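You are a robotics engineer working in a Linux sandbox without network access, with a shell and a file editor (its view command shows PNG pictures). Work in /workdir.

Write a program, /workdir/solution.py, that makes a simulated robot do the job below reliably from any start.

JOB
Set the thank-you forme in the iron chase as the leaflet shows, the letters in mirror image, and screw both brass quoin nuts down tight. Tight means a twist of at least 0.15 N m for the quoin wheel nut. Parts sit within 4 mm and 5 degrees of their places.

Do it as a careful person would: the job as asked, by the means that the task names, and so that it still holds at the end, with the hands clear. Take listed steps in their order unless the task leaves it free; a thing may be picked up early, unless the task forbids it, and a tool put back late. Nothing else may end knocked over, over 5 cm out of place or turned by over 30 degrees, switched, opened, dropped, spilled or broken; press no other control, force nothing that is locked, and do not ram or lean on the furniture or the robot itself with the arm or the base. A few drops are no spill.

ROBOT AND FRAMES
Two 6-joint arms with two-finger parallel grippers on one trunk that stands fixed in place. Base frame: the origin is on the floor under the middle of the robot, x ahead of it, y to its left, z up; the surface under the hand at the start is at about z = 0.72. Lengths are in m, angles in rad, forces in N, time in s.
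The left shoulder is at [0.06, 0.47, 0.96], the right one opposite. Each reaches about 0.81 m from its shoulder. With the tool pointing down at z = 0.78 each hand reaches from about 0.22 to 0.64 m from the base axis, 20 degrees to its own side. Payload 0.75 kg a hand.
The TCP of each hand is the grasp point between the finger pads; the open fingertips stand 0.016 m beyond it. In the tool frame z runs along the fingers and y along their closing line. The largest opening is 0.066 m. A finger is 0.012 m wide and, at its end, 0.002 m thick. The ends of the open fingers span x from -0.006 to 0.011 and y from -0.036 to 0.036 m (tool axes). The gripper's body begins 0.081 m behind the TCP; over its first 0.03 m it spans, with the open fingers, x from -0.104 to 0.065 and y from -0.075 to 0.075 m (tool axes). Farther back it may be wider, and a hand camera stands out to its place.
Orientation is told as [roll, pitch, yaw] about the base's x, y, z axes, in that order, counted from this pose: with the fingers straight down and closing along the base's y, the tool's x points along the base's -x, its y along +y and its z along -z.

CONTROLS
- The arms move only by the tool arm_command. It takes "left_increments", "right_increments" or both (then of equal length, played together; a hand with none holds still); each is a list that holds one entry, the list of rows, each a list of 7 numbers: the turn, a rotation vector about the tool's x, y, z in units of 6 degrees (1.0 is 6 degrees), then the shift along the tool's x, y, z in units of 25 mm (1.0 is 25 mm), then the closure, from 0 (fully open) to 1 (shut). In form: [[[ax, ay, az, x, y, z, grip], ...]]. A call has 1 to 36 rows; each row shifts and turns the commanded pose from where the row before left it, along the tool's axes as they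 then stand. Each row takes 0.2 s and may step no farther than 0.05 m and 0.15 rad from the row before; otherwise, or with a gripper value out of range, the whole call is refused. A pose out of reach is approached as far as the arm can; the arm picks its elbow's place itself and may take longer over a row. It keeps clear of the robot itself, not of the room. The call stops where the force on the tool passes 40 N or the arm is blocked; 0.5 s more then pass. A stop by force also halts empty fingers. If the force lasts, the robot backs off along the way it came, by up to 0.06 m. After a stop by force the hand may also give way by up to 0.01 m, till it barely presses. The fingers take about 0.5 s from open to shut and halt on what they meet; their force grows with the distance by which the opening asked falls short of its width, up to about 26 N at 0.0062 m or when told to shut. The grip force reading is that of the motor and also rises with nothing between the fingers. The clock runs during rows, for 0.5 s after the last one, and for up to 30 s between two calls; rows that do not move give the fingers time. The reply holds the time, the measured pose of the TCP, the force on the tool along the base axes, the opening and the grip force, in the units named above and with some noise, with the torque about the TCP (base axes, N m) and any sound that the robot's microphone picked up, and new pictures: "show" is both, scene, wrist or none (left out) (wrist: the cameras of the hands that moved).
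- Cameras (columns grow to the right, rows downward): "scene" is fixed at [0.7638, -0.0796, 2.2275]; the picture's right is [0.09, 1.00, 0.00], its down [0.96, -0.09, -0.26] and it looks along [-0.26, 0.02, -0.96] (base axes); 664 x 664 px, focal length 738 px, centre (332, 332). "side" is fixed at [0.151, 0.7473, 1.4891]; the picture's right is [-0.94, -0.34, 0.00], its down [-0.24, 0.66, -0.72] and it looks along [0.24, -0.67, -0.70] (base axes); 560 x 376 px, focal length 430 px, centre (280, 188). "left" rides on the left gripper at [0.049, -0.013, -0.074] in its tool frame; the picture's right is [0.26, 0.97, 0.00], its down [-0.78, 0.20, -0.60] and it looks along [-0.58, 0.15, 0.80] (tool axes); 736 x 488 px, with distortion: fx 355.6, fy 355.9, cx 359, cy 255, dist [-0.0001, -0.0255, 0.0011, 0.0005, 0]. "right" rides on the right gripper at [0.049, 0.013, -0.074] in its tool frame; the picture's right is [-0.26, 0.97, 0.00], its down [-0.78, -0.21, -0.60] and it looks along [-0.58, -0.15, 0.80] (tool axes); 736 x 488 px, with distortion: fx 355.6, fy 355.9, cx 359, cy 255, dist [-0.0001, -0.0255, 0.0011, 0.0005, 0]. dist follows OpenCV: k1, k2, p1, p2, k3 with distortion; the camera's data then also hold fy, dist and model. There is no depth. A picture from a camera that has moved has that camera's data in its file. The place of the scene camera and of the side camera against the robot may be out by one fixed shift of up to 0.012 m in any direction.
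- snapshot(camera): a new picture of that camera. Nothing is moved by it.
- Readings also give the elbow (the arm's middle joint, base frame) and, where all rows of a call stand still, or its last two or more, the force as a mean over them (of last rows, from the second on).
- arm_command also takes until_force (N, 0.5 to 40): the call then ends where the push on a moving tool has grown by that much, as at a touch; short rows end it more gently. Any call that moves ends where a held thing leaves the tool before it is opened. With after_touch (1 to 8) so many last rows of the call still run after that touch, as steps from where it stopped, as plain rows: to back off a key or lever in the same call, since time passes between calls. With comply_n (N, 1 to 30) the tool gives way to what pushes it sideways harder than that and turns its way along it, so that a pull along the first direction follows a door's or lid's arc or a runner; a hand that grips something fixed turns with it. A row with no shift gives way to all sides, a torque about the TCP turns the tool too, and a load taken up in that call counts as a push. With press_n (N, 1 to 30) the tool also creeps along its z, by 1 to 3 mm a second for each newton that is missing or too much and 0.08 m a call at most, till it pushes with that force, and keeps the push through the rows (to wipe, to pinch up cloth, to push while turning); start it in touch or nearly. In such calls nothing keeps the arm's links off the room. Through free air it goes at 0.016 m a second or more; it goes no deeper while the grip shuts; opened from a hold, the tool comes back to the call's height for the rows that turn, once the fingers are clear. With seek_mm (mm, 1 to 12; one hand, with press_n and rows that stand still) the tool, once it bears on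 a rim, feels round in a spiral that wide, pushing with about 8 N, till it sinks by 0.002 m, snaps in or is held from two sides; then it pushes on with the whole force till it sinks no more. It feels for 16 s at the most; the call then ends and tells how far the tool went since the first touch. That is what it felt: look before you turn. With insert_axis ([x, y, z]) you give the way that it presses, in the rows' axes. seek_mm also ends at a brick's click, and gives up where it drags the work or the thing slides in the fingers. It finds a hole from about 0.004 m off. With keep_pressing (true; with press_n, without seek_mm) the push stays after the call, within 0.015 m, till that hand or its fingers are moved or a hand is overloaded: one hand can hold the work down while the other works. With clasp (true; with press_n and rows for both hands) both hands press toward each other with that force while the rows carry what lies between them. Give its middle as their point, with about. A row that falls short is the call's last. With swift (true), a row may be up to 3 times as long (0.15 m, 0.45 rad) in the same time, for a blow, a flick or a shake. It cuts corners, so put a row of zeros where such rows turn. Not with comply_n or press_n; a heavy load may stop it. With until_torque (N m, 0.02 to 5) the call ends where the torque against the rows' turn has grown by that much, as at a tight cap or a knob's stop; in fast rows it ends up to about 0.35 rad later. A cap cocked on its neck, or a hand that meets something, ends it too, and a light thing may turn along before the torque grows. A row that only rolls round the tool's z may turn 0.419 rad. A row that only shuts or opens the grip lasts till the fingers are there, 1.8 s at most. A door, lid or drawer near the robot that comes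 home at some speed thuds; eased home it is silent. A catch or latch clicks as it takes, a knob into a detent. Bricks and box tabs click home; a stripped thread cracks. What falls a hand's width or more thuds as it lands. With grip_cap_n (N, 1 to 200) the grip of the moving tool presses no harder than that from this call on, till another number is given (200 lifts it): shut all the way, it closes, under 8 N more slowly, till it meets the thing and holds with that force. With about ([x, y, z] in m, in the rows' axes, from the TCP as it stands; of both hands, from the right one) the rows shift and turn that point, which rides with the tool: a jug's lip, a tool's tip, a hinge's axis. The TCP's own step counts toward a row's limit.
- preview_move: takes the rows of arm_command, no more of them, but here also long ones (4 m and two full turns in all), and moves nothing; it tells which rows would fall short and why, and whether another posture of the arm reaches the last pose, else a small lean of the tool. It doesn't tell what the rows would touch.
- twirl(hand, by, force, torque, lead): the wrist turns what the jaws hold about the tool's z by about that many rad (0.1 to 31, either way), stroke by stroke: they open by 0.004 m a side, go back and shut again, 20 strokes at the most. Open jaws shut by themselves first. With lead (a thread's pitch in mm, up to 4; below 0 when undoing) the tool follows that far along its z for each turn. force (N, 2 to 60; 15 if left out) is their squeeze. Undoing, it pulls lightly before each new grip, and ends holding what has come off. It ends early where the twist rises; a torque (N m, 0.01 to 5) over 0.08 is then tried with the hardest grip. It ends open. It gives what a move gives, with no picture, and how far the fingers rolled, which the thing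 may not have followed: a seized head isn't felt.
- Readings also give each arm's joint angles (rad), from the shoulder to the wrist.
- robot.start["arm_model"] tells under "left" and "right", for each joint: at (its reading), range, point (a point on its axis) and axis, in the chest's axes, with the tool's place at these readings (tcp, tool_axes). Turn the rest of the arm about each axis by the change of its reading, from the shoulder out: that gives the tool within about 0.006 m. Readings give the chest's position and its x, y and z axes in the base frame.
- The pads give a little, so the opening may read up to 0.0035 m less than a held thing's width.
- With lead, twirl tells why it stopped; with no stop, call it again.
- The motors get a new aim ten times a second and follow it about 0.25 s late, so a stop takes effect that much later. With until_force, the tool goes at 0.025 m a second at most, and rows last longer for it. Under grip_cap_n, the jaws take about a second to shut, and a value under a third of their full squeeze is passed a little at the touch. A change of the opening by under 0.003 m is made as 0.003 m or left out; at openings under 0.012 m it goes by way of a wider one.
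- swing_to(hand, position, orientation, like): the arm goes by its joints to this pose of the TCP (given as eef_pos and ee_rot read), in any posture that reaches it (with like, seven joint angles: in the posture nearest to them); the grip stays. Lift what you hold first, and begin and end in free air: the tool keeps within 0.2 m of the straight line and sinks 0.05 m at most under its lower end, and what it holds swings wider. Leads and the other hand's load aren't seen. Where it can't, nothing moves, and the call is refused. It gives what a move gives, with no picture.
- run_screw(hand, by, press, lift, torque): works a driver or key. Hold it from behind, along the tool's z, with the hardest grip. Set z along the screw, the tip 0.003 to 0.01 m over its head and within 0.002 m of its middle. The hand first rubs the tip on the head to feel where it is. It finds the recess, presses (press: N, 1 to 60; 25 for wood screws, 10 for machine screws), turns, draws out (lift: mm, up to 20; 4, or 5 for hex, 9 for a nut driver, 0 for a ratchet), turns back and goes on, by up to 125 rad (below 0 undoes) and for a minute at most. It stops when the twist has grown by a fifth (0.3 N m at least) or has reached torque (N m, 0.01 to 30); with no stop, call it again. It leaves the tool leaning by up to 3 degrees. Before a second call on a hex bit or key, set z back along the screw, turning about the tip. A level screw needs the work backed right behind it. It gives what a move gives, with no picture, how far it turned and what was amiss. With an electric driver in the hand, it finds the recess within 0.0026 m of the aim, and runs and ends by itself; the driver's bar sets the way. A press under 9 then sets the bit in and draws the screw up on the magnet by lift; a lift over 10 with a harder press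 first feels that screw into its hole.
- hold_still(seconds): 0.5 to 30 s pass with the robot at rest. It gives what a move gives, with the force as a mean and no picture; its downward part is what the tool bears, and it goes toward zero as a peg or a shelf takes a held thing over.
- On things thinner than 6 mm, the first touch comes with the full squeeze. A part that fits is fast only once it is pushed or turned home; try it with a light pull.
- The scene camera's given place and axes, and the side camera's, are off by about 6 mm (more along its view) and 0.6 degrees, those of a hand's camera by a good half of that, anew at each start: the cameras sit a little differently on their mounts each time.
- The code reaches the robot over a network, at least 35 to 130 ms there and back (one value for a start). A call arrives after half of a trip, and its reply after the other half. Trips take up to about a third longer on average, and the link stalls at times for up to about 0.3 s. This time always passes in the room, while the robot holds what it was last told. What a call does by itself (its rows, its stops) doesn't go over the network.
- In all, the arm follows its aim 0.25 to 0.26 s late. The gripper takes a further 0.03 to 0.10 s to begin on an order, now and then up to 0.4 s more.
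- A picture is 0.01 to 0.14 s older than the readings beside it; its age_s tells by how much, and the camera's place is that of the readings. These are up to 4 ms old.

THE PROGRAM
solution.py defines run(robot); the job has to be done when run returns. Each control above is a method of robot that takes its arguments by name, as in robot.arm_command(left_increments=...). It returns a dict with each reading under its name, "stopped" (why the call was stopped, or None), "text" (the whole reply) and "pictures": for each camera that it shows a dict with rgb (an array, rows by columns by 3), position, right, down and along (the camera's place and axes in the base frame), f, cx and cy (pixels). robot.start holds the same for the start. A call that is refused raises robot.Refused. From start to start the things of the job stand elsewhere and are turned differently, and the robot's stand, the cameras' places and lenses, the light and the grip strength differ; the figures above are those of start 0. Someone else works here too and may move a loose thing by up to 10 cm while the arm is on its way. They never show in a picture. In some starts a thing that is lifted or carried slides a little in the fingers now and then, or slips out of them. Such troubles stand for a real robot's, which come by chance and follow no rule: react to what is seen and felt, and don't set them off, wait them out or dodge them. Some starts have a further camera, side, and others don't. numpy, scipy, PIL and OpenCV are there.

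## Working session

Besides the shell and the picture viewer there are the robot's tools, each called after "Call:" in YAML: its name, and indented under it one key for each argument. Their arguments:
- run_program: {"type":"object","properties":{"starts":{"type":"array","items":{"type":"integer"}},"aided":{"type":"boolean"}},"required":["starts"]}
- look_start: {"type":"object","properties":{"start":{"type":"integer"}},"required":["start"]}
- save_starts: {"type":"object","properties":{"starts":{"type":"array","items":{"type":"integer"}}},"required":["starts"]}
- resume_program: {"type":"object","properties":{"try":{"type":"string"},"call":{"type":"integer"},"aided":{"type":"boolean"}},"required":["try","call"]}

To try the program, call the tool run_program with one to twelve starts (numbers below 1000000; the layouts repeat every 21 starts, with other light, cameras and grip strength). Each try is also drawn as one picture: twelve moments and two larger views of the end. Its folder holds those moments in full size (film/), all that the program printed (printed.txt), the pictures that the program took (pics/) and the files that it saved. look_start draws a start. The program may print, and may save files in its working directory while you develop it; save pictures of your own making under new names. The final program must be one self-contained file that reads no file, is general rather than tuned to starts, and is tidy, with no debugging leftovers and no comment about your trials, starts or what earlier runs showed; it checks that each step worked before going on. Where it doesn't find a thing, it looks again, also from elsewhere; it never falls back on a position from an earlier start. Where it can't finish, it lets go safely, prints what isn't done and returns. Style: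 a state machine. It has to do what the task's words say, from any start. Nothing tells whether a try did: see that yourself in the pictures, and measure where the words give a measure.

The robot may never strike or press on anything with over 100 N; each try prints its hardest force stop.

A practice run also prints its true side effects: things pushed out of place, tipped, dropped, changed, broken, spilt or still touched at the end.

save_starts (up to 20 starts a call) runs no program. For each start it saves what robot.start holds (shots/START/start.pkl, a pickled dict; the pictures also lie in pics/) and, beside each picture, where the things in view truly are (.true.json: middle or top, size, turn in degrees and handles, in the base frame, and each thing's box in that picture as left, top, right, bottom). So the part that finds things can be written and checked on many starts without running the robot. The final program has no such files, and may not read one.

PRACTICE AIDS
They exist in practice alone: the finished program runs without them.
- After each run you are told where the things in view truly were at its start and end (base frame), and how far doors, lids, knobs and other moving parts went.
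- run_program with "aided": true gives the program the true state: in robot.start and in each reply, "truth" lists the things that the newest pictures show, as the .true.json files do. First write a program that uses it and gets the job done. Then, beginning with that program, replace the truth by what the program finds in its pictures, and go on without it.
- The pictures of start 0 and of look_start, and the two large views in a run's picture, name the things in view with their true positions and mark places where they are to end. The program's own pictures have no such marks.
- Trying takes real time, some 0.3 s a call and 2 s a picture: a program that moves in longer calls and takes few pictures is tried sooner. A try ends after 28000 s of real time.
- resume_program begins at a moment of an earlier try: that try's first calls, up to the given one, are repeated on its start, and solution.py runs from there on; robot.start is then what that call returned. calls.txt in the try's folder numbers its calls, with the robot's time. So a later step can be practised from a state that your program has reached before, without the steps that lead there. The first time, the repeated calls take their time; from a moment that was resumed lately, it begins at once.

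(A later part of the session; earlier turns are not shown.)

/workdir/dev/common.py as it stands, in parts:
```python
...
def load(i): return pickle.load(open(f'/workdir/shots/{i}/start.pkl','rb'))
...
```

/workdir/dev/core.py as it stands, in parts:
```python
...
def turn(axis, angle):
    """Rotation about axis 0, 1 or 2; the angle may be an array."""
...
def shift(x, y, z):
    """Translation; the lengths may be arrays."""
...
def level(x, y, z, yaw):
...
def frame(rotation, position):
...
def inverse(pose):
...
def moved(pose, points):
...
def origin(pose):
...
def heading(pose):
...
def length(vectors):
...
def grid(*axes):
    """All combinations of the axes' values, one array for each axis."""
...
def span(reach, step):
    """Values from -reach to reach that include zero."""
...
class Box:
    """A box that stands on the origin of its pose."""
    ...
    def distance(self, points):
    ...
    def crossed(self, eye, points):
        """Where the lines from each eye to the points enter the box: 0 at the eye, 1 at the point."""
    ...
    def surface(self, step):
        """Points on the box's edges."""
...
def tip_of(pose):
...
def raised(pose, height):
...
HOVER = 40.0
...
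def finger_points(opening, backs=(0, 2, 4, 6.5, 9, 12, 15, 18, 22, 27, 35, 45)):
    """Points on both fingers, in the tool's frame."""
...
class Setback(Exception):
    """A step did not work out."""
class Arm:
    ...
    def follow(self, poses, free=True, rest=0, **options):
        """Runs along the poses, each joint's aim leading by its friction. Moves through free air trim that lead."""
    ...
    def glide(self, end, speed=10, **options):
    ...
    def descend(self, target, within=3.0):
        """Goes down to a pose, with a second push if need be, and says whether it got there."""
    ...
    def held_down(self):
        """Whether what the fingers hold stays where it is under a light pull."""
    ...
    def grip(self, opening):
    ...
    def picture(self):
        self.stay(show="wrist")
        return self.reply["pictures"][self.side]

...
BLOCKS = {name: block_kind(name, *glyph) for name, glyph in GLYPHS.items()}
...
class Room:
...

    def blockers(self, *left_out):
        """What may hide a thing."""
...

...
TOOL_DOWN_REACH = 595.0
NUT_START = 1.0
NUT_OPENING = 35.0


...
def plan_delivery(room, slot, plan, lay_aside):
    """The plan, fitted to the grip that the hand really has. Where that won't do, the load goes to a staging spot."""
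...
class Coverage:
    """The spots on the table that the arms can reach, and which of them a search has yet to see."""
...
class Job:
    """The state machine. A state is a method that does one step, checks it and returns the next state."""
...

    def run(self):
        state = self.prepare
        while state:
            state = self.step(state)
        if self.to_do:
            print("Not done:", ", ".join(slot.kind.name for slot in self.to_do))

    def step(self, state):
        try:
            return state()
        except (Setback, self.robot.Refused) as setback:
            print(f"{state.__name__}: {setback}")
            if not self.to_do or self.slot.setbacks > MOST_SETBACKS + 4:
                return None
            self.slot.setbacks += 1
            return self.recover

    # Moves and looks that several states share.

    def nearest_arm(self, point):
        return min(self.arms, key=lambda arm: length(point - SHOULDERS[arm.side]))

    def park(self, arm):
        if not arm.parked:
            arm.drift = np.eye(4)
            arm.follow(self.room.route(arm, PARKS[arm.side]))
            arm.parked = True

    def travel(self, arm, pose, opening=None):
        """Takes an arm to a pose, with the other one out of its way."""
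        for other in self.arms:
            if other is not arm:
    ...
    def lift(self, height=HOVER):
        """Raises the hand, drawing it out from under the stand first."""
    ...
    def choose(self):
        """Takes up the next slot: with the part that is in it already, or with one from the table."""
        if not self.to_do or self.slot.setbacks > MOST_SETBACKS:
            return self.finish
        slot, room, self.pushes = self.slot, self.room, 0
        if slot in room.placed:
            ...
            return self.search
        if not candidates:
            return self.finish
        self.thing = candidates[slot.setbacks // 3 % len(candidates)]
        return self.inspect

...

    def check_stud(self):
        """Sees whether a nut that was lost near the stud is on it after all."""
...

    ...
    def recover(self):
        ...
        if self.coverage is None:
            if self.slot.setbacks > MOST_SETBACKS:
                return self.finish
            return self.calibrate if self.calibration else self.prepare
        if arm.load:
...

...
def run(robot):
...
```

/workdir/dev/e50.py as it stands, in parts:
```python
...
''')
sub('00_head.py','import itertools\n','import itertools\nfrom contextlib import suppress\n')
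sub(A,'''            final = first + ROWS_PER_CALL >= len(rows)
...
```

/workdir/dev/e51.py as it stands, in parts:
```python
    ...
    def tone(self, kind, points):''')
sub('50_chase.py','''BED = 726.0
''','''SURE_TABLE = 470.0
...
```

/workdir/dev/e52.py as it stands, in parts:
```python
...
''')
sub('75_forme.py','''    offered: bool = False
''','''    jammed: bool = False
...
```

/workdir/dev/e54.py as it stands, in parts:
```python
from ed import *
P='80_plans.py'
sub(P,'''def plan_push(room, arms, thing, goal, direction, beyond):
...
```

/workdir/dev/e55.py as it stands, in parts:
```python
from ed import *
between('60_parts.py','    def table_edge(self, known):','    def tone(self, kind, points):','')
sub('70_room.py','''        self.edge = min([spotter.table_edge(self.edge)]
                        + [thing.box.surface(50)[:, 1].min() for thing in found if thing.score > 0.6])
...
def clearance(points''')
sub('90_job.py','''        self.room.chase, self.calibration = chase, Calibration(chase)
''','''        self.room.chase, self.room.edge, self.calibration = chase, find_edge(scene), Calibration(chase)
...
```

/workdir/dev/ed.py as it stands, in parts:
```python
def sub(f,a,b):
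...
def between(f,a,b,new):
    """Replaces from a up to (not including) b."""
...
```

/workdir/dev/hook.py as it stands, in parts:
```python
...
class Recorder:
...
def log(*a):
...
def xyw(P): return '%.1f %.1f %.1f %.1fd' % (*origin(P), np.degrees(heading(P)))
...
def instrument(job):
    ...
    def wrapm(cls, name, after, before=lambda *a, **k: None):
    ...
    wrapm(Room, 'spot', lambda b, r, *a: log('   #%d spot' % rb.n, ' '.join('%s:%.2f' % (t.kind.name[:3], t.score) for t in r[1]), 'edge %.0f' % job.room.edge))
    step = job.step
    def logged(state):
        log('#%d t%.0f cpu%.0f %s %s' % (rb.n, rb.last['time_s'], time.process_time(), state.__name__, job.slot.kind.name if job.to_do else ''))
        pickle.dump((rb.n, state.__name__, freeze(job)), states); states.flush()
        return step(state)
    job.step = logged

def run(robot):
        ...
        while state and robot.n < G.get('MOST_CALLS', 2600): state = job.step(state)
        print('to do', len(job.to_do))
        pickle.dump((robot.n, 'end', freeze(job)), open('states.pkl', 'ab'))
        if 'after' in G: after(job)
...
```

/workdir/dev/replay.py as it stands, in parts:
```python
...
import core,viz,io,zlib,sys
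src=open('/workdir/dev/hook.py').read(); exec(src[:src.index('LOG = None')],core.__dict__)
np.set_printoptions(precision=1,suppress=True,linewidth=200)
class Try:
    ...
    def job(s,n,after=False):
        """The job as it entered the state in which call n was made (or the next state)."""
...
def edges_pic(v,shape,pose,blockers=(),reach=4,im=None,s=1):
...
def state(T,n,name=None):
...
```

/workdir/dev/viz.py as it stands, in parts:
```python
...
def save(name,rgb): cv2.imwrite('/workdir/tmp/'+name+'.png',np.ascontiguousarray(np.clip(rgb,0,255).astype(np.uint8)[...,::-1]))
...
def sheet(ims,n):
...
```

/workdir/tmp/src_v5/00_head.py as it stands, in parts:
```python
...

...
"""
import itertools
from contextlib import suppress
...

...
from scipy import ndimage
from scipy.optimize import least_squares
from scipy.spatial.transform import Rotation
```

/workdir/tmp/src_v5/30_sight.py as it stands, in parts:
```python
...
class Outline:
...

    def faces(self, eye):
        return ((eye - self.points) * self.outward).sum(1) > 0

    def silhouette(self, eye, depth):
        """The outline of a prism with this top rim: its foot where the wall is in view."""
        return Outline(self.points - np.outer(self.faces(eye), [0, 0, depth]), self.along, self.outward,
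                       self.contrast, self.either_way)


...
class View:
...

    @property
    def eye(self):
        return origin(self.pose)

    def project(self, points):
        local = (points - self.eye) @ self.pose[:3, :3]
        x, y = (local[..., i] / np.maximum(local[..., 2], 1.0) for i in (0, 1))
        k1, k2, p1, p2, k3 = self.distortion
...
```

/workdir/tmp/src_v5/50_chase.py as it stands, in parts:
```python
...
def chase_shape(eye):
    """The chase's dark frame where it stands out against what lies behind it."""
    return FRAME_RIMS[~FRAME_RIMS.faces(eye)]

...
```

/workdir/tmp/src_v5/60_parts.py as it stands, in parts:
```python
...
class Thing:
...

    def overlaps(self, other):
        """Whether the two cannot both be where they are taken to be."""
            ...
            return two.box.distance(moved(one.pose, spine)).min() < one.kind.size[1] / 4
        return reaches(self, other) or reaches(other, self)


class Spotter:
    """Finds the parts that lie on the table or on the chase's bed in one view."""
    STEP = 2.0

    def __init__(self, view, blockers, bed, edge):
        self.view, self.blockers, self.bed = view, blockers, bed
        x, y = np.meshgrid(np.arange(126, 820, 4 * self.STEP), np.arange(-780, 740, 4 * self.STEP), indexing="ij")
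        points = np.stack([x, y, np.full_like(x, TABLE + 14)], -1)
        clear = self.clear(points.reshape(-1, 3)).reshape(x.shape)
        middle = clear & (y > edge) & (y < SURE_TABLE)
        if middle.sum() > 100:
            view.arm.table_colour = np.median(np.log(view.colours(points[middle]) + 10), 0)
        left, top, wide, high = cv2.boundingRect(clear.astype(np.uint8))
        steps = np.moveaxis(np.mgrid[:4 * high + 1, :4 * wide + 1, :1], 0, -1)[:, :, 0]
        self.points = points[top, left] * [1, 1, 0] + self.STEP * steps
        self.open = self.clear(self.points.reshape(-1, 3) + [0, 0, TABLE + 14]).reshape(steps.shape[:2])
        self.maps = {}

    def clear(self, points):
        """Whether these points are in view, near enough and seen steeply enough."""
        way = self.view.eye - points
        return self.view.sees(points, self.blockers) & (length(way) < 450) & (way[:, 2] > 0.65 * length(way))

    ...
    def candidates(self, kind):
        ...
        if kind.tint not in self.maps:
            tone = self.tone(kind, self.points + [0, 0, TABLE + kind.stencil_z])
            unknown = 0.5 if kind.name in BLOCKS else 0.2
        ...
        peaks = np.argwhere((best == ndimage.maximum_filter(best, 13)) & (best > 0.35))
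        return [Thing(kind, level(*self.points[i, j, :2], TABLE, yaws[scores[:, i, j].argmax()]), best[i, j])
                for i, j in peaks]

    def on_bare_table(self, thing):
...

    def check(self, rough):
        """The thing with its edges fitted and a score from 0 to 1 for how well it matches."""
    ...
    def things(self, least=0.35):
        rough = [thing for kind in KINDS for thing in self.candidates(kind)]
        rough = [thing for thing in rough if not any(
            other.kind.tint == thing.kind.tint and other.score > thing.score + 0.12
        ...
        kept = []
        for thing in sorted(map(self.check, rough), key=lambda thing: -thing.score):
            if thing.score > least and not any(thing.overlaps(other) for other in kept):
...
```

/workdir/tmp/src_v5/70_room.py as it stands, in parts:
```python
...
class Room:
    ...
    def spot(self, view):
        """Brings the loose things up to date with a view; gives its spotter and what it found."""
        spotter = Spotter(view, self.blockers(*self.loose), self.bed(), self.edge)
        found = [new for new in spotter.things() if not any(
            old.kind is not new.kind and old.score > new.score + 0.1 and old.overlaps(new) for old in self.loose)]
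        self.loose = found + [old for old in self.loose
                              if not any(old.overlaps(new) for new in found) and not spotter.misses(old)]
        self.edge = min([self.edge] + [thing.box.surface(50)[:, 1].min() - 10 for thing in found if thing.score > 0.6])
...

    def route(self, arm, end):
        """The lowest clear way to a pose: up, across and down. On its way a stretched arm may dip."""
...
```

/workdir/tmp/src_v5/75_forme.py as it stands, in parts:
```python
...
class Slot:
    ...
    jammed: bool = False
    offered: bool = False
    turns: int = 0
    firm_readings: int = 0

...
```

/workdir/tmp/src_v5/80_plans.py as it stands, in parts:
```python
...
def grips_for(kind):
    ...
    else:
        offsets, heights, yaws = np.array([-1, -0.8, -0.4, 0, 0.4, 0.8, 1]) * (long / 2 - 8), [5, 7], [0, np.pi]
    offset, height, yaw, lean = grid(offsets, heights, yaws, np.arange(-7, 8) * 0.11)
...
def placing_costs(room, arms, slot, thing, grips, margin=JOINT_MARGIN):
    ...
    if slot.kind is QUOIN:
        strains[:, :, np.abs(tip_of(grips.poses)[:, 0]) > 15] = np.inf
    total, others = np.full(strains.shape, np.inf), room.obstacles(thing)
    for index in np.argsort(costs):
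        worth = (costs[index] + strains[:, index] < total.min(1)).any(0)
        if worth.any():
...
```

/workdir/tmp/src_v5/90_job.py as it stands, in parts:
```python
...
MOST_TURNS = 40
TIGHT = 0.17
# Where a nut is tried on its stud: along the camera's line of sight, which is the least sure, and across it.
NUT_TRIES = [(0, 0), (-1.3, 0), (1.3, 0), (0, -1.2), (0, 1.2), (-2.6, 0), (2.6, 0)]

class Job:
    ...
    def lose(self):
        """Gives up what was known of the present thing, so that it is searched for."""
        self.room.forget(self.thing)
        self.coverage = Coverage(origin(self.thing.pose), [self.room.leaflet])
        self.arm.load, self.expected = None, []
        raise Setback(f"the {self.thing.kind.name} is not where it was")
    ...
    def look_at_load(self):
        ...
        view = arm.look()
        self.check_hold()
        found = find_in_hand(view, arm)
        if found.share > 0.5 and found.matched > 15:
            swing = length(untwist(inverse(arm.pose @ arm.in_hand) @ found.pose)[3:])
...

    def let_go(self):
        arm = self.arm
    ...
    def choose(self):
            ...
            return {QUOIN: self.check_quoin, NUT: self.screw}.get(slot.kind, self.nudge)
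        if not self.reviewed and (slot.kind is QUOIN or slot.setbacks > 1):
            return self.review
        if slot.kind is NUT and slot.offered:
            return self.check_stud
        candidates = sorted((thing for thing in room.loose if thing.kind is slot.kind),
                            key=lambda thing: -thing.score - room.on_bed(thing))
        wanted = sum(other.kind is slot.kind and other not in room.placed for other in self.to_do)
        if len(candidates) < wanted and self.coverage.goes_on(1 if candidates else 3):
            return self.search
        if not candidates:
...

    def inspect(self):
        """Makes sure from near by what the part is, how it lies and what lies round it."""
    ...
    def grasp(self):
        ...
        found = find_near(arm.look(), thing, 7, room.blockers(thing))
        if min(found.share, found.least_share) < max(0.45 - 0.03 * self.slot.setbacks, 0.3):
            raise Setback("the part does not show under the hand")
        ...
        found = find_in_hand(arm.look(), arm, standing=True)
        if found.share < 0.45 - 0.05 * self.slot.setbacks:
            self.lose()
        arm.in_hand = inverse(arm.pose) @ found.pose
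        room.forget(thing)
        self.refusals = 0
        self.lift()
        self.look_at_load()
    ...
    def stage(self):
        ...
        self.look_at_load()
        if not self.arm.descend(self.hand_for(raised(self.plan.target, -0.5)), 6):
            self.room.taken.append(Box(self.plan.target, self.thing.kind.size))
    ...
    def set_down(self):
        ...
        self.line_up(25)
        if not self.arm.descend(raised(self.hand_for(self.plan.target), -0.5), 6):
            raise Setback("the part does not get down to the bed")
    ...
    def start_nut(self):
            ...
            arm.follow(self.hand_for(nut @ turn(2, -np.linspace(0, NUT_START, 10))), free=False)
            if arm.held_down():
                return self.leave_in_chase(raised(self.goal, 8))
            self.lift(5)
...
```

```bash
cd /workdir/dev; cat ed.py; cat > e56.py <<'E'
from ed import *
sub('30_sight.py','''    def faces(self, eye):
        return ((eye - self.points) * self.outward).sum(1) > 0

    def silhouette(self, eye, depth):
        """The outline of a prism with this top rim: its foot where the wall is in view."""
        return Outline(self.points - np.outer(self.faces(eye), [0, 0, depth]), self.along, self.outward,
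                       self.contrast, self.either_way)
''','''    def facing(self, eye):
        """How squarely the eye looks at the wall under each point: below 0 it is hidden."""
        return ((eye - self.points) * self.outward).sum(1) / length(eye - self.points)

    def silhouette(self, eye, depth):
        """The outline of a prism with this top rim: its foot where the wall is in view.

        A tall wall that is seen at a grazing angle has no colour of its own, and is left out.
        """
        facing = self.facing(eye)
        outline = replace(self, points=self.points - np.outer(facing > 0, [0, 0, depth]))
        return outline[(facing < 0.015) | (facing > 0.15) | (depth < 10)]
''')
sub('50_chase.py','FRAME_RIMS[~FRAME_RIMS.faces(eye)]','FRAME_RIMS[FRAME_RIMS.facing(eye) < 0]')
sub('00_head.py','import least_squares','import least_squares, linprog')
sub('80_plans.py','(long / 2 - 8), [5, 7], [0, np.pi]','(long / 2 - 8), [3, 5, 7], [0, np.pi]')
sub('80_plans.py','''        strains[:, :, np.abs(tip_of(grips.poses)[:, 0]) > 15] = np.inf
''','''        strains[:, :, np.abs(tip_of(grips.poses)[:, 0]) > 15] = np.inf
    if slot.kind is NUT:
        strains += 700 * np.maximum(0, grips.poses[:, 2, 2] + 0.97) ** 1.2
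''')
between('60_parts.py','class Spotter:','    def clear(self','''class Spotter:
    """Finds the parts that lie at about one height in one view."""
    STEP = 2.0

    def __init__(self, view, blockers, floor=TABLE):
        self.view, self.blockers, self.floor = view, blockers, floor
        x, y = np.meshgrid(np.arange(126, 820, 4 * self.STEP), np.arange(-780, 740, 4 * self.STEP), indexing="ij")
        points = np.stack([x, y, np.full_like(x, floor + 14)], -1)
        clear = self.clear(points.reshape(-1, 3)).reshape(x.shape)
        left, top, wide, high = cv2.boundingRect(clear.astype(np.uint8))
        steps = np.moveaxis(np.mgrid[:4 * high + 1, :4 * wide + 1, :1], 0, -1)[:, :, 0]
        self.points = points[top, left] * [1, 1, 0] + self.STEP * steps
        self.open = self.clear(self.points.reshape(-1, 3) + [0, 0, floor + 14]).reshape(steps.shape[:2])
        self.in_view, self.maps = points[clear], {}

    def match_table(self, edge):
        """Takes the table's colour from this view, if enough of it shows."""
        middle = self.in_view[(self.in_view[:, 1] > edge) & (self.in_view[:, 1] < SURE_TABLE)]
        if len(middle) > 100:
            self.view.arm.table_colour = np.median(np.log(self.view.colours(middle) + 10), 0)

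''')
sub('60_parts.py','self.points + [0, 0, TABLE + kind.stencil_z]','self.points + [0, 0, self.floor + kind.stencil_z]')
sub('60_parts.py','''        return [Thing(kind, level(*self.points[i, j, :2], TABLE, yaws[scores[:, i, j].argmax()]), best[i, j])
                for i, j in peaks]
''','''        things = [Thing(kind, level(*self.points[i, j, :2], self.floor, yaws[scores[:, i, j].argmax()]), best[i, j])
                  for i, j in peaks]
        for thing in things * (kind is QUOIN):
            poses = thing.pose @ turn(2, span(np.pi / 2, 0.015))
            thing.pose = poses[edge_scores(self.view, kind.rims[0][0], poses, 1.5).argmax()]
        return things
''')
between('60_parts.py','    def check(self, rough):','        rough = [thing for thing in rough if not any(','''    def rated(self, kind, found):
        """A fitted thing, with a score from 0 to 1 for how well its edges and its colours match."""
        thing, spots = Thing(kind, found.pose), moved(found.pose, kind.spots)
        clear, tone = self.clear(spots), self.tone(kind, spots)
        on, off = clear & kind.tinted, clear & ~kind.tinted
        in_view = self.clear(moved(found.pose, kind.rims[0][0].points)).mean()
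        if min(in_view, on.sum() / kind.tinted.sum()) > (0.55 if kind.size[0] > 100 else 0.85) and off.any():
            thing.score = (tone[on].mean() - tone[off].mean()) * found.share * (0.6 + 0.4 * in_view)
        return thing

    def check(self, rough, bed):
        """The thing, fitted and rated as one that lies flat and free on the table or on the chase's bed."""
        kind, pose = rough.kind, rough.pose
        if bed.distance(origin(pose)[None])[0] < 1:
            pose = along_sight(self.view, kind, pose, BED)
        spread = [3 if kind is QUOIN else kind.size[0] / 12, 3, 0, 0, 0, 0.08 if kind.period else 0]
        thing = self.rated(kind, fit_pose([self.view], kind.shape, pose, spread, (7, 5, 4), self.blockers))
        thing.score *= min(1, self.on_bare_table(thing) / 0.7)
        return thing

    def misses(self, thing, bed):
        """Whether the thing's place is in full view and the thing is not there."""
        return self.clear(thing.box.surface(15)).all() and self.check(thing, bed).score < 0.1

    def things(self, bed, least=0.35):
        rough = [thing for kind in KINDS for thing in self.candidates(kind)]
''')
sub('60_parts.py','sorted(map(self.check, rough), key=lambda thing: -thing.score)','sorted((self.check(thing, bed) for thing in rough), key=lambda thing: -thing.score)')
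sub('60_parts.py','class Spotter:','''def along_sight(view, kind, pose, z):
    """The pose, moved to the height z so that the part's middle stays in its place in the view."""
    sight = origin(pose @ shift(0, 0, kind.stencil_z)) - view.eye
    return shift(*sight * (z - origin(pose)[2]) / sight[2]) @ pose


def resting(kind, pose, supports, margin):
    """The pose in which a part comes to rest on the boxes under this one. Its rim, so wide, bears on nothing."""
    x, y = grid(*(np.linspace(margin - size / 2, size / 2 - margin, size // 3) for size in kind.size[:2]))
    ground = moved(pose, np.c_[x, y, 0 * x]) * [1, 1, 0] + [0, 0, TABLE]
    falls = np.min([box.crossed(ground + [0, 0, 100], ground[:, None])[:, 0] for box in supports], 0)
    flat = level(*origin(pose)[:2], TABLE, heading(pose))
    spots = np.c_[np.ones(len(x)), moved(inverse(flat), ground)[:, :2]]
    height, along, across = linprog([1, 0, 0], -spots, 100 * (np.minimum(falls, 1) - 1), bounds=(None, None)).x
    return raised(flat, height) @ turn(1, -np.arctan(along)) @ turn(0, np.arctan(across))


class Spotter:''')
sub('70_room.py','''        spotter = Spotter(view, self.blockers(*self.loose), self.bed(), self.edge)
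        found = [new for new in spotter.things() if not any(''','''        spotter = Spotter(view, self.blockers(*self.loose))
        spotter.match_table(self.edge)
        found = [new for new in spotter.things(self.bed()) if not any(''')
sub('70_room.py','not spotter.misses(old)]','not spotter.misses(old, self.bed())]')
sub('70_room.py','''    def route(self, arm, end):''','''    def retrieve(self, view, fallen):
        """The best match for a part that has come to rest near this pose, on the table or on what stands there."""
        kind, supports = fallen.kind, self.walls() + self.studs() + [self.bed()] + self.boxes(fallen)
        known = [thing for thing in self.loose + list(self.placed.values()) if thing.kind is kind and thing is not fallen]
        Spotter(view, self.blockers(fallen)).match_table(self.edge)
        best = Thing(kind, fallen.pose)
        for floor in (TABLE, TABLE + 13, TABLE + 26):
            spotter = Spotter(view, STAND + [self.leaflet], floor)
            for rough, margin in itertools.product(spotter.candidates(kind), (1, 4)):
                pose = rough.pose
                if length(origin(pose - fallen.pose)[:2]) > 130:
                    continue
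                for reaches in ((14, 10, 7), (7, 5, 4)):
                    for _ in range(2):
                        rest = resting(kind, pose, supports, margin)
                        pose = along_sight(view, kind, frame(rest[:3, :3], origin(pose)), origin(rest)[2])
                    found = fit_pose([view], kind.shape, pose, [kind.size[0] / 25 + 2, 4, 0.5, 0.01, 0.005, 0.08 * bool(kind.period)],
                                     reaches, supports)
                    pose = found.pose
                thing = spotter.rated(kind, found)
                if thing.score > best.score and not any(thing.coincides(other, view) for other in known):
                    best = thing
        return best

    def route(self, arm, end):''')
sub('60_parts.py','''        return reaches(self, other) or reaches(other, self)
''','''        return reaches(self, other) or reaches(other, self)

    def coincides(self, other, view):
        """Whether the two would show in much the same place in the view."""
        apart = inverse(other.pose) @ along_sight(view, self.kind, self.pose, origin(other.pose)[2])
        return (np.abs(origin(apart)[:2]) < np.divide(self.kind.size[:2], 3)).all() and abs(np.sin(heading(apart))) < 20 / self.kind.size[0]
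''')
sub('75_forme.py','''    offered: bool = False
''','''    offered: bool = False
    fallen: Thing = None
''')
sub('90_job.py','''        self.room.forget(self.thing)
        self.coverage = Coverage(''','''        self.room.forget(self.thing)
        self.slot.fallen = self.thing
        self.coverage = Coverage(''')
sub('90_job.py','''        if not self.reviewed and (slot.kind is QUOIN or slot.setbacks > 1):
            return self.review
        if slot.kind is NUT and slot.offered:
            return self.check_stud
''','''        if slot.kind is NUT and slot.offered:
            return self.check_stud
        if slot.fallen and slot.setbacks < MOST_SETBACKS - 5:
            return self.retrieve
        if not self.reviewed and (slot.kind is QUOIN or slot.setbacks > 1):
            return self.review
''')
sub('90_job.py','''    def inspect(self):''','''    def retrieve(self):
        """Looks for a lost part where it was last; it may lie on top of other things."""
        slot, room = self.slot, self.room
        thing, slot.fallen = Thing(slot.kind, slot.fallen.pose), None
        room.loose = [other for other in room.loose if other.lies_flat]
        for facing in (0.0, 1.2, -1.2):
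            sights = Box(level(*origin(thing.pose)[:2], BED + WALL, heading(thing.pose)), np.add(slot.kind.size, (60, 60, 0)))
            view = self.view_from_above(self.nearest_arm(origin(thing.pose)), sights.surface(50), 250, facing)
            found = room.retrieve(view, thing) if view else thing
            if found.score > max(thing.score, FAINT):
                thing = found
            if thing.score > 0.7:
                break
        if not thing.score:
            return self.choose
        self.thing = thing
        room.loose.append(thing)
        if thing.lies_flat:
            return self.inspect
        slot.fallen, self.reviewed = thing, False
        return self.grasp

    def inspect(self):''')
sub('90_job.py','TIGHT = 0.17\n','TIGHT = 0.17\nFAINT = 0.25\n')
sub('60_parts.py','''    def overlaps(self, other):''','''    @property
    def lies_flat(self):
        """Whether it lies on the table or on the chase's bed alone."""
        heights = moved(self.pose, np.c_[rectangle(*self.kind.size[:2]), np.zeros(4)])[:, 2]
        return np.ptp(heights) < 3.5 and heights.mean() < BED + 3

    def overlaps(self, other):''')
sub('90_job.py','''        if min(found.share, found.least_share) < max(0.45 - 0.03 * self.slot.setbacks, 0.3):''','''        least = max(0.45 - 0.03 * self.slot.setbacks, 0.3) if thing.lies_flat else FAINT
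        if min(found.share, found.least_share) < least:''')
sub('90_job.py','''        if found.share < 0.45 - 0.05 * self.slot.setbacks:
            self.lose()
        arm.in_hand = inverse(arm.pose) @ found.pose
        room.forget(thing)
        self.refusals = 0
''','''        if found.share < least - 0.03 * self.slot.setbacks:
            self.lose()
        arm.in_hand = inverse(arm.pose) @ found.pose
        room.forget(thing)
        self.refusals, self.slot.fallen = 0, None
''')
sub('90_job.py','''    def let_go(self):''','''    def put_down(self):
        """Lowers the load onto its target, or until the fingertips are down, and says whether it got there."""
        hand = self.hand_for(raised(self.plan.target, -0.5))
        too_low = origin(self.plan.target)[2] - moved(hand, finger_points(self.arm.opening, (0,)))[:, 2].min()
        return self.arm.descend(raised(hand, max(0, too_low)), 6)

    def let_go(self):''')
sub('90_job.py','if not self.arm.descend(self.hand_for(raised(self.plan.target, -0.5)), 6):','if not self.put_down() and self.slot.setbacks <= MOST_SETBACKS:')
sub('90_job.py','if not self.arm.descend(raised(self.hand_for(self.plan.target), -0.5), 6):','if not self.put_down():')
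sub('90_job.py','''            if arm.held_down():
''','''            self.check_hold()
            if arm.held_down():
''')
E
python e56.py; grep -n "faces(" ../src/*.py; python build.py
```

```text
def sub(f,a,b):
    f='/workdir/'+f if '/' in f else '/workdir/src/'+f
    s=open(f).read(); assert s.count(a)==1,(f,a[:60],s.count(a)); open(f,'w').write(s.replace(a,b))
def between(f,a,b,new):
    """Replaces from a up to (not including) b."""
    f='/workdir/'+f if '/' in f else '/workdir/src/'+f
    s=open(f).read(); assert s.count(a)==1,(f,a[:60],s.count(a)); i=s.index(a); j=s.index(b,i+1) if b else len(s); open(f,'w').write(s[:i]+new+s[j:])
```

```bash
cd /workdir/dev; export OMP_NUM_THREADS=1 OPENBLAS_NUM_THREADS=1; python - <<'E'
from ed import *
sub('80_plans.py','''        strains += 700 * np.maximum(0, grips.poses[:, 2, 2] + 0.97) ** 1.2
''','''        strains[:, :, grips.poses[:, 2, 2] > -np.cos(NUT_LEAN)] += 12
''')
sub('80_plans.py','NUT_START = 1.0\n','NUT_START = 1.0\nNUT_LEAN = 0.25\n')
sub('70_room.py','''        known = [thing for thing in self.loose + list(self.placed.values()) if thing.kind is kind and thing is not fallen]
''','''        alike = [thing for thing in self.loose + list(self.placed.values()) if thing.kind.tint == kind.tint]
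''')
sub('70_room.py','''                if thing.score > best.score and not any(thing.coincides(other, view) for other in known):
                    best = thing
''','''                thing.score -= 0.5 * any(thing.coincides(other, view) for other in alike)
                best = max(best, thing, key=lambda match: match.score)
''')
sub('60_parts.py','''        return (np.abs(origin(apart)[:2]) < np.divide(self.kind.size[:2], 3)).all() and abs(np.sin(heading(apart))) < 20 / self.kind.size[0]
''','''        return (np.abs(moved(apart, np.outer([-1, 1], [np.ptp(self.kind.size[:2]) / 4, 0, 0]))[:, :2])
                < np.divide(other.kind.size[:2], 2)).all()
''')
sub('70_room.py','self.boxes(fallen)','self.boxes()')
sub('70_room.py','self.blockers(fallen)).match','self.blockers()).match')
E
python build.py; cat > t83.py <<'E'
"""retrieve on recorded pictures: RUN LOSSCALL PICCALL..."""
from replay import *
from core import *
import time
T=Try(sys.argv[1]); n0=int(sys.argv[2]); j=state(T,n0,'recover'); a=j.arm
fallen=Thing(j.thing.kind,a.pose@a.in_hand if a.load else j.thing.pose); ims=[]
j.room.forget(j.thing)
for n in map(int,sys.argv[3:]):
    while not T.cs[n][2].get('pictures'): n+=1
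    _,v=T.view(n,j); t=time.time(); f=j.room.retrieve(v,fallen)
    print(n,'%.1fs'%(time.time()-t),f.kind.name,'%.2f'%f.score,origin(f.pose),np.degrees(Rotation.from_matrix(f.pose[:3,:3]).as_euler('xyz')),f.lies_flat)
    im=edges_pic(v,f.kind.shape,f.pose); cv2.putText(im,str(n),(5,20),0,.7,(255,255,0),2); ims.append(im)
viz.save('a',viz.sheet(ims,2))
E
python lg.py 023_start2 849 915 s | cut -c1-250; python t83.py 023_start2 847 852 881 885 894
```

```text
!! #849 recover: the quoin is not where it was | 
#849 recover quoin: 
#855 inspect quoin: 
#858 grasp quoin: plan awk 1.6 right tilt 19 tip [1.4 0. 8.1] w 26 gap [0. 0.] 401.2 -61.9 734.5 89.8d | near quoin moved [0.2 -0. 0. -0. 0. 0.1] | [1.4 -0.3 -0.7] F [5.6 0.6 2.2] tq 0.02 op 37.7 | in hand [-0.2 -0. -0.2 0. 0. -0.] open 25.7 | in han
#869 seat_quoin quoin: in hand [0. 0. -0. 0. -0.1 -0.] open 25.7 | [1.4 1.3 3.5] F [-1.6 -0.8 7.2] tq 0.03 op 25.7 | 
#873 sink_quoin quoin: [-1.1 -1.2 -1.9] F [-5.7 -4.6 0.7] tq -0.04 op 25.7 | [0.8 0.6 0.5] F [-2.3 -1.8 2.1] tq 0.02 op 25.7 | in hand [-0.1 0. 0.1 -0. 0.1 0.] open 25.7 | 
#878 check_quoin quoin: near quoin moved [-0.4 -0.2 0.2 -0. -0. -0.1] | 
#880 inspect quoin: 
#883 grasp quoin: plan awk 3.1 right tilt 6 tip [0.4 0. 7.] w 26 gap [0. 0.] 475.9 -163.7 734.5 -0.2d | near quoin moved [6.1 -1.8 0. -0. 0. -1.1] | !! #886 grasp: the part does not show under the hand | 
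#886 recover quoin: 
#889 inspect quoin: 
#892 grasp quoin: plan awk 3.0 right tilt 0 tip [0. 0. 6.5] w 26 gap [0. 0.] 475.9 -163.7 734.5 -0.2d | near quoin moved [-4. 4. 0. 0. 0. 2.3] | !! #895 grasp: the part does not show under the hand | 
#895 recover quoin: 
#898 inspect quoin: 
#901 grasp quoin: plan awk 7.3 right tilt 19 tip [1.4 -0. 8.1] w 26 gap [0. 0.] 475.9 -163.7 734.5 -0.2d | near quoin moved [0. 0.3 0. 0. -0. 0.3] | [0.3 -0.5 0.5] F [-5.2 -1.8 3.9] tq 0.04 op 37.7 | in hand [-1.9 1.1 15.5 -1.7 8.9 -0.1] open 26.0 | 
#912 stage quoin: in hand [-0.2 -0. -0. -0.1 0. -0.] open 26.0 | [0.3 2.4 8.8] F [-5.5 -11.9 17.2] tq 0.11 op 26.0 | [0.5 2.8 10.2] F [-2.4 -4.4 21.1] tq 0.11 op 26.0 | !! #915 stage: something lies on the spot | 
#915 recover quoin:
855 14.0s quoin 0.90 [ 459.3 -214.1  735.6] [ 6.  -9.4 48. ] False
883 11.4s quoin 0.95 [ 459.1 -214.3  735.9] [ 7.5 -9.4 48. ] False
886 6.2s quoin 0.14 [ 460.9 -188.5  740. ] [ 0.4  0.3 -3. ] False
895 4.5s quoin 0.60 [ 459.  -214.3  735.7] [ 6.7 -9.2 48. ] False
```

View /workdir/tmp/a.png

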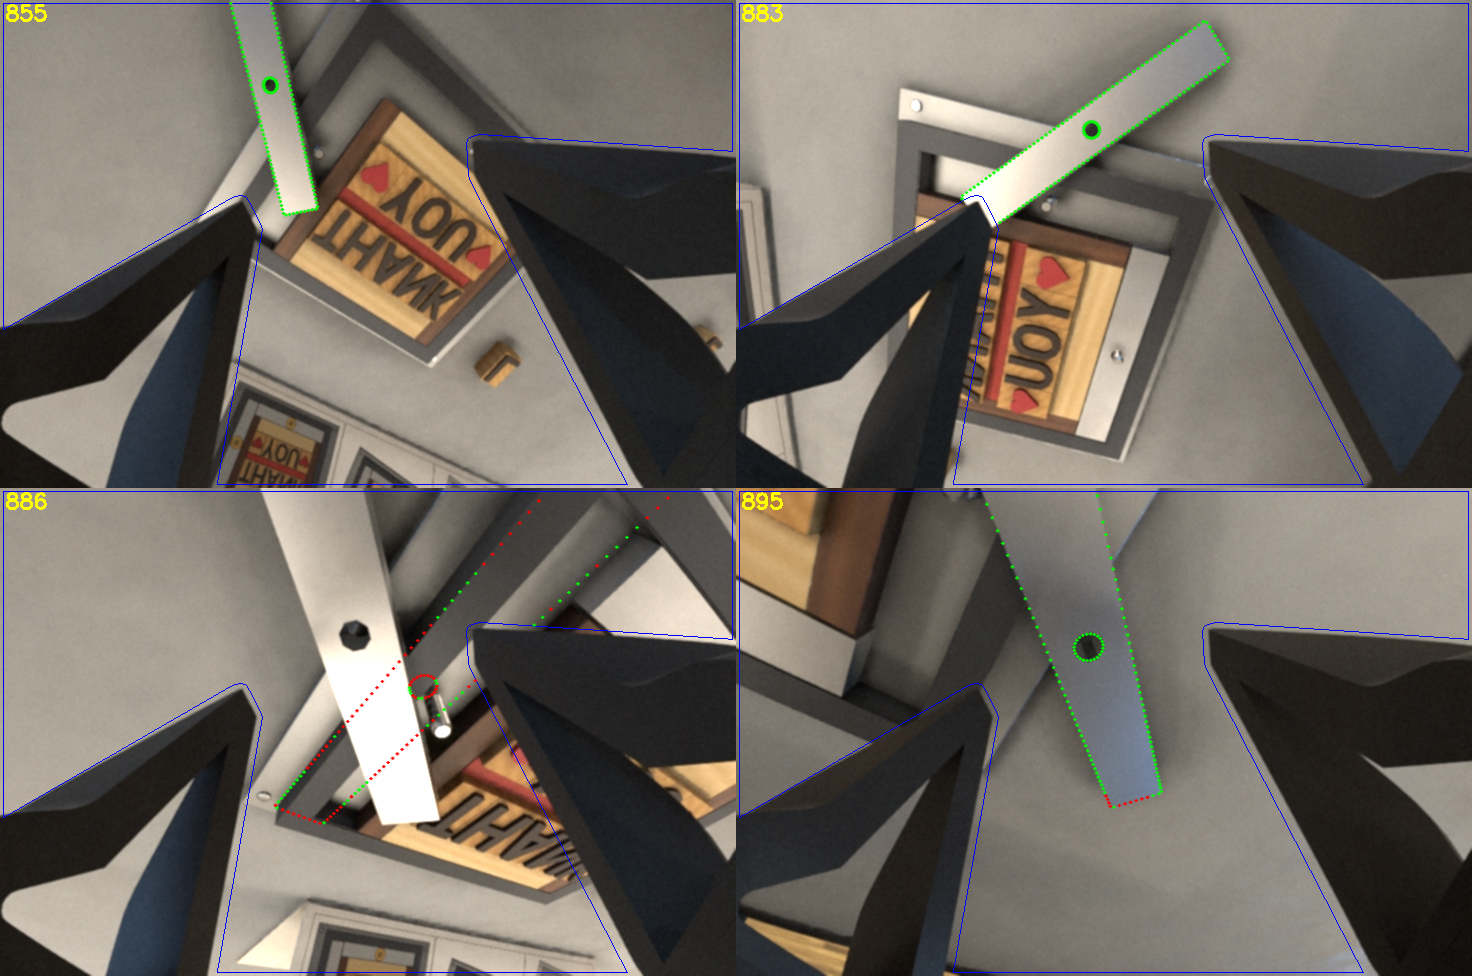

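```bash
cd /workdir/dev; export OMP_NUM_THREADS=1 OPENBLAS_NUM_THREADS=1; python - <<'E'
from ed import *
between('90_job.py','    def run(self):','    # Moves and looks','''    def run(self):
        state = self.prepare
        while state:
            state = self.step(state)
        self.finish()

    def step(self, state):
        """Runs a state. Whatever goes wrong in it counts against the present slot."""
        try:
            return state()
        except Exception as setback:
            print(f"{state.__name__}: {setback}")
            self.slot.setbacks += 1
            return self.recover if self.slot.setbacks < MOST_SETBACKS + 5 else None

    def finish(self):
        """Lays down what is still held, takes the hands clear and tells what is left to do."""
        arm = self.arm
        if arm.load:
            pose = arm.pose @ arm.in_hand
            with suppress(Setback, self.robot.Refused):
                arm.descend(raised(arm.pose, origin(resting(arm.load.kind, pose, self.room.supports(), 1) - pose)[2]))
            with suppress(Setback, self.robot.Refused):
                self.let_go()
        for arm in self.arms:
            with suppress(Setback, self.robot.Refused):
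                self.park(arm)
        if self.to_do:
            print("Not done:", ", ".join(slot.kind.name for slot in self.to_do))

''')
sub('90_job.py','''        if not self.to_do or self.slot.setbacks > MOST_SETBACKS:
            return self.finish
''','''        if not self.to_do or self.slot.setbacks > MOST_SETBACKS:
            return None
''')
sub('90_job.py','''        if not candidates:
            return self.finish
''','''        if not candidates:
            return None
''')
sub('90_job.py','''            if self.slot.setbacks > MOST_SETBACKS:
                return self.finish
''','''            if self.slot.setbacks > MOST_SETBACKS:
                return None
''')
sub('90_job.py','''        return self.choose

    def finish(self):
        for arm in self.arms:
            self.park(arm)
''','''        return self.choose
''')
sub('90_job.py','''            self.check_hold()
            if arm.held_down():
''','''            if abs(arm.opening - NUT.size[2]) < 2.5:
                return self.tip_over
            self.check_hold()
            if arm.held_down():
''')
sub('90_job.py','''    def check_stud(self):''','''    def tip_over(self):
        """Stands a nut that has flipped in the fingers on the table, and pushes it over."""
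        arm = self.arm
        self.plan.width, arm.in_hand = NUT.size[2], arm.in_hand @ shift(0, 0, -8)
        self.lift()
        self.plan = plan_delivery(self.room, self.slot, self.plan, True)
        self.travel(arm, raised(self.hand_for(self.plan.target), HOVER))
        self.check_hold()
        self.put_down()
        arm.grip(2 * self.plan.width)
        arm.glide(raised(arm.pose, TABLE + 18 - tip_of(arm.pose)[2]) @ shift(0, 18, 0), 4, free=False)
        self.let_go()
        self.slot.fallen, self.slot.offered = self.thing, False
        return self.choose

    def check_stud(self):''')
sub('70_room.py','''    def blockers(self, *left_out):''','''    def supports(self):
        """What a part may come to lie on."""
        return [self.bed()] + self.walls() + self.studs() + self.boxes()

    def blockers(self, *left_out):''')
sub('70_room.py','self.walls() + self.studs() + [self.bed()] + self.boxes()\n','self.supports()\n')
sub('dev/hook.py','''        return step(state)
''','''        def watched():
            try: return state()
            except (Setback, rb.Refused): raise
            except Exception: log('!! CRASH', traceback.format_exc()); raise
        watched.__name__ = state.__name__
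        return step(watched)
''')
sub('dev/hook.py','''        print('to do', len(job.to_do))
''','''        if not state: job.finish()
        print('to do', len(job.to_do))
''')
sub('dev/hook.py','''    step = job.step
''','''    def truths(kind, P):
        key = {'wide furniture': 'wide', 'narrow furniture': 'narrow', 'reglet': 'reglet', 'quoin': 'quoin'}.get(kind.name)
        ts = [t for t in rb.last.get('truth') or [] if (key in t['name'] if key else 'block' in t['name'] and 'furn' not in t['name'] or 'letter' in t['name'])]
        t = min(ts, key=lambda t: length(np.array(t['centre'][:2]) * 1000 - origin(P)[:2]), default=None)
        return '' if t is None else 'true %s %s z %s yaw %s' % (t['name'][:12], np.array(t['centre'][:2]) * 1000, np.array(t['foot_top_z']) * 1000, t['yaw'])
    wrapm(Room, 'retrieve', lambda b, r, room, v, f: log('   #%d retrieve %.2f' % (rb.n, r.score), origin(r.pose), np.degrees(Rotation.from_matrix(r.pose[:3, :3]).as_euler('xyz')), 'flat' * bool(r.lies_flat), truths(r.kind, f.pose)))
    step = job.step
''')
E
cat > opt_drop.py <<'E'
MOST_SETBACKS = 10
MOST_CALLS = 1900
MOST_TURNS = 2
_carry = Job.carry
def carry(self):
    """Development aid: lets some loads fall on their way, over other things if the way leads there."""
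    slot, arm = self.slot, self.arm
    rng = np.random.default_rng(int(abs(origin(self.room.chase)[:2].sum()) * 1000) + len(self.to_do))
    if not getattr(slot, 'tested', False) and rng.random() < (0.2 if slot.kind.name in BLOCKS else 0.45):
        self.plan = plan_delivery(self.room, slot, self.plan, False)
        path = self.room.route(arm, raised(self.hand_for(self.plan.target), HOVER - 6))
        rough = [i for i in range(2, len(path)) if not Thing(slot.kind, resting(slot.kind, path[i] @ arm.in_hand, self.room.supports(), 2)).lies_flat]
        if rough:
            slot.tested = True
            ways = np.array([length(origin(path[i] - path[i - 1])) for i in rough]) + 0.1
            i = rng.choice(rough, p=ways / ways.sum())
            arm.follow(path[:i + 1]); log('   DROP', slot.kind.name, xyw(path[i] @ arm.in_hand))
            arm.grip(self.plan.width + 5)
            arm.follow(path[i:i + 3]); arm.grip(0)
            raise Setback('test drop')
    return _carry(self)
Job.carry = carry
E
python build.py; python - <<'E'
from replay import *
from core import *
T=Try('023_start35'); print({t['name'] for c in T.cs[:120] for t in (c[2].get('truth') or []) if isinstance(c[2],dict)})
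E
cat mock.py | head -60; cat resume.py; cat opt_res.py
```

```text
{'wood letter n block', 'wood letter k block', 'reglet strip', 'wood letter y block', 'narrow furniture block', 'quoin bar', 'wood heart ornament', 'wood letter a block', 'wide furniture block', 'wood letter h block', 'wood letter u block', 'wood letter o block', 'wood letter t block'}
"""Crude stand-in for the robot: catches exceptions and logic slips only."""
import sys,os,json,glob,pickle
sys.path.insert(0,'/workdir/dev')
from fake import *
from common import load
COL={'wide furniture':(190,165,125),'narrow furniture':(92,70,61),'reglet':(170,70,66),'quoin':(170,170,172),'nut':(175,145,75)}
class Mock:
    class Refused(Exception): pass
    def __init__(s,i,seed=0,slip=0):
        s.st=load(i); s.rs=np.random.default_rng(seed); v=View(s.st['pictures']['scene']); s.slip=slip
        s.room=Room(); s.room.chase=find_chase(v)[0]@level(4,-3,0,.01); s.leaf=find_leaflet(v)[0]; s.room.leaflet=leaflet_box(s.leaf)
        T=json.load(open(glob.glob(f'/workdir/shots/{i}/pics/*scene.true.json')[0])); T=T if isinstance(T,list) else [x for x in T.values() if isinstance(x,list)][0]
        s.things=s.room.loose=true_things(T)
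        need=[x.kind for x in forme()]+[BLOCKS['E'],BLOCKS['L']]
        for t in s.things: need.remove(t.kind)
        for k in need:
            while True:
                t=Thing(k,level(s.rs.uniform(260,620),s.rs.uniform(-600,600),TABLE,s.rs.uniform(-3,3)))
                if clearance(t.box.surface(8)[None],s.room.obstacles()+[s.room.bed()])[0]>25: s.things.append(t); break
        h=Holder(); h.start=s.st; s.A={k:Arm(h,k) for k in SHOULDERS}; s.t=0
        for a in s.A.values(): a.errors[:6]=s.rs.normal(size=6)*[.01,.004,.004,.03,.03,.03]; a.held=None; a.cmd=a.reading; a.noise=0
        s.start=s.reply(list(SHOULDERS))
    def draw(s,a):
        p=dict(s.st['pictures'][a.side]); v=View(p,a.pose@a.mount); K=2; im=np.full((488*K,736*K,3),128,np.uint8)
        def poly(P,c):
            P=np.concatenate([np.linspace(x,y,6)[:-1] for x,y in zip(P,np.roll(P,-1,0))])
            if ((P-v.eye)@v.pose[:3,2]).min()>15: cv2.fillPoly(im,[np.round(((v.project(P)+.5)*K-.5)*4).astype(np.int32)],c,shift=2)
        def prism(T,C,z0,z1,c):
            lo,hi=(moved(T,np.c_[C,np.full(len(C),z)]) for z in (z0,z1))
            for i in range(len(C)): poly(np.array([lo[i-1],lo[i],hi[i],hi[i-1]]),tuple(int(x*.75) for x in c))
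            poly(hi,c)
        prism(s.room.bed().pose,rectangle(*PLATE),0,6,(150,150,150)); items=[]
        for w in s.room.walls(): items.append((w,lambda w=w:prism(w.pose,rectangle(*w.size[:2]),0,14,(55,55,58))))
        for w in s.room.studs(): items.append((Box(raised(w.pose,14),(8,8,8)),lambda w=w:prism(w.pose,circle(8,10),14,22,(200,200,200))))
        def part(t):
            k=t.kind; flat=lambda C,z,c:poly(moved(t.pose,np.c_[C,np.full(len(C),z)]),c)
            if k.name in BLOCKS:
                prism(t.pose,rectangle(*k.size[:2]),0,20,(170,132,86)); f,*hs=(np.array(q,float)[::-1,::-1]*[1,-1] for q in GLYPHS[k.name][1:])
                prism(t.pose,f,20,23,(110,30,35) if k.name=='heart' else (45,40,38)); [flat(h,23,(170,132,86)) for h in hs]
            else:
                prism(t.pose,circle(24,20) if k is NUT else rectangle(*k.size[:2]),0,k.size[2],COL[k.name])
                if k in (NUT,QUOIN): flat(circle(9,16),k.size[2],(40,40,40))
        items+=[(t.box,lambda t=t:part(t)) for t in s.things]
        for b,f in sorted(items,key=lambda x:(round(origin(x[0].pose)[2]+x[0].size[2])//4,-x[0].distance(v.eye[None])[0])): f()
        for h in finger_hulls(a.opening): cv2.fillConvexPoly(im,cv2.convexHull(np.round(v.project(moved(a.pose,h))*K).astype(np.int32)),(20,20,20))
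        p['rgb']=np.clip(cv2.resize(im,(736,488),interpolation=cv2.INTER_AREA)+s.rs.normal(0,1,(488,736,1)),0,255).astype(np.uint8); return p
    def reply(s,show=()):
        r=dict(time_s=s.t,stopped=None,text='',pictures={k:s.draw(s.A[k]) for k in show})
        for k,a in s.A.items():
            P=forward(k,a.joints); r.update({k+'_eef_pos':origin(P)/1000,k+'_ee_rot':Rotation.from_matrix((P@DOWN)[:3,:3]).as_euler('xyz'),k+'_grip_width':a.opening/1000,k+'_contact_force':[0,0,3],k+'_ft_torque':[0,0,getattr(a,'tq',0)],k+'_joint angles':[0]*7})
        if show: r['truth']=[dict(name=t.kind.name,centre=origin(t.pose@shift(0,0,7))/1000,foot_top_z=[origin(t.pose)[2]/1000],yaw=np.degrees(heading(t.pose))) for t in s.things]
        return r
    def snapshot(s,camera): return dict(pictures={'scene':s.st['pictures']['scene']})
    def drop(s,a):
        t=a.held; a.held=None; inside=(np.abs(moved(inverse(s.room.chase),origin(t.pose)[None])[0,:2])<110).all()
        t.pose=level(*origin(t.pose)[:2],(BED if inside else TABLE),heading(t.pose))
    def shove(s,t,d,depth=0):
        old=t.pose; t.pose=shift(*d,0)@t.pose; P=t.box.surface(3)+[0,0,1]; P=P[P[:,2]<origin(t.pose)[2]+5]
        ok=clearance(P[None],s.room.walls())[0]>-.1
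        for o in s.things:
"""resume.py RUN STATECALL [STATE] extra.py...: builds a solution that goes on from a recorded state."""
from replay import *
import build
T=Try(sys.argv[1]); rest=sys.argv[3:]; name=rest.pop(0) if rest and not rest[0].endswith('.py') else None
n=int(sys.argv[2]); x=[x for x in T.states if x[0]==n and name in (None,x[1])][0]
import base64
open('/workdir/solution.py','w').write(build.core()+'\n\n'+open('hook.py').read()+'\nRESUME = %r\n'%((x[1],base64.b64encode(x[2]).decode()),)+''.join('\n'+open(f).read() for f in rest)); print(x[1])
MOST_SETBACKS = 8
MOST_CALLS = 80
def before(job): job.room.edge = -490
```

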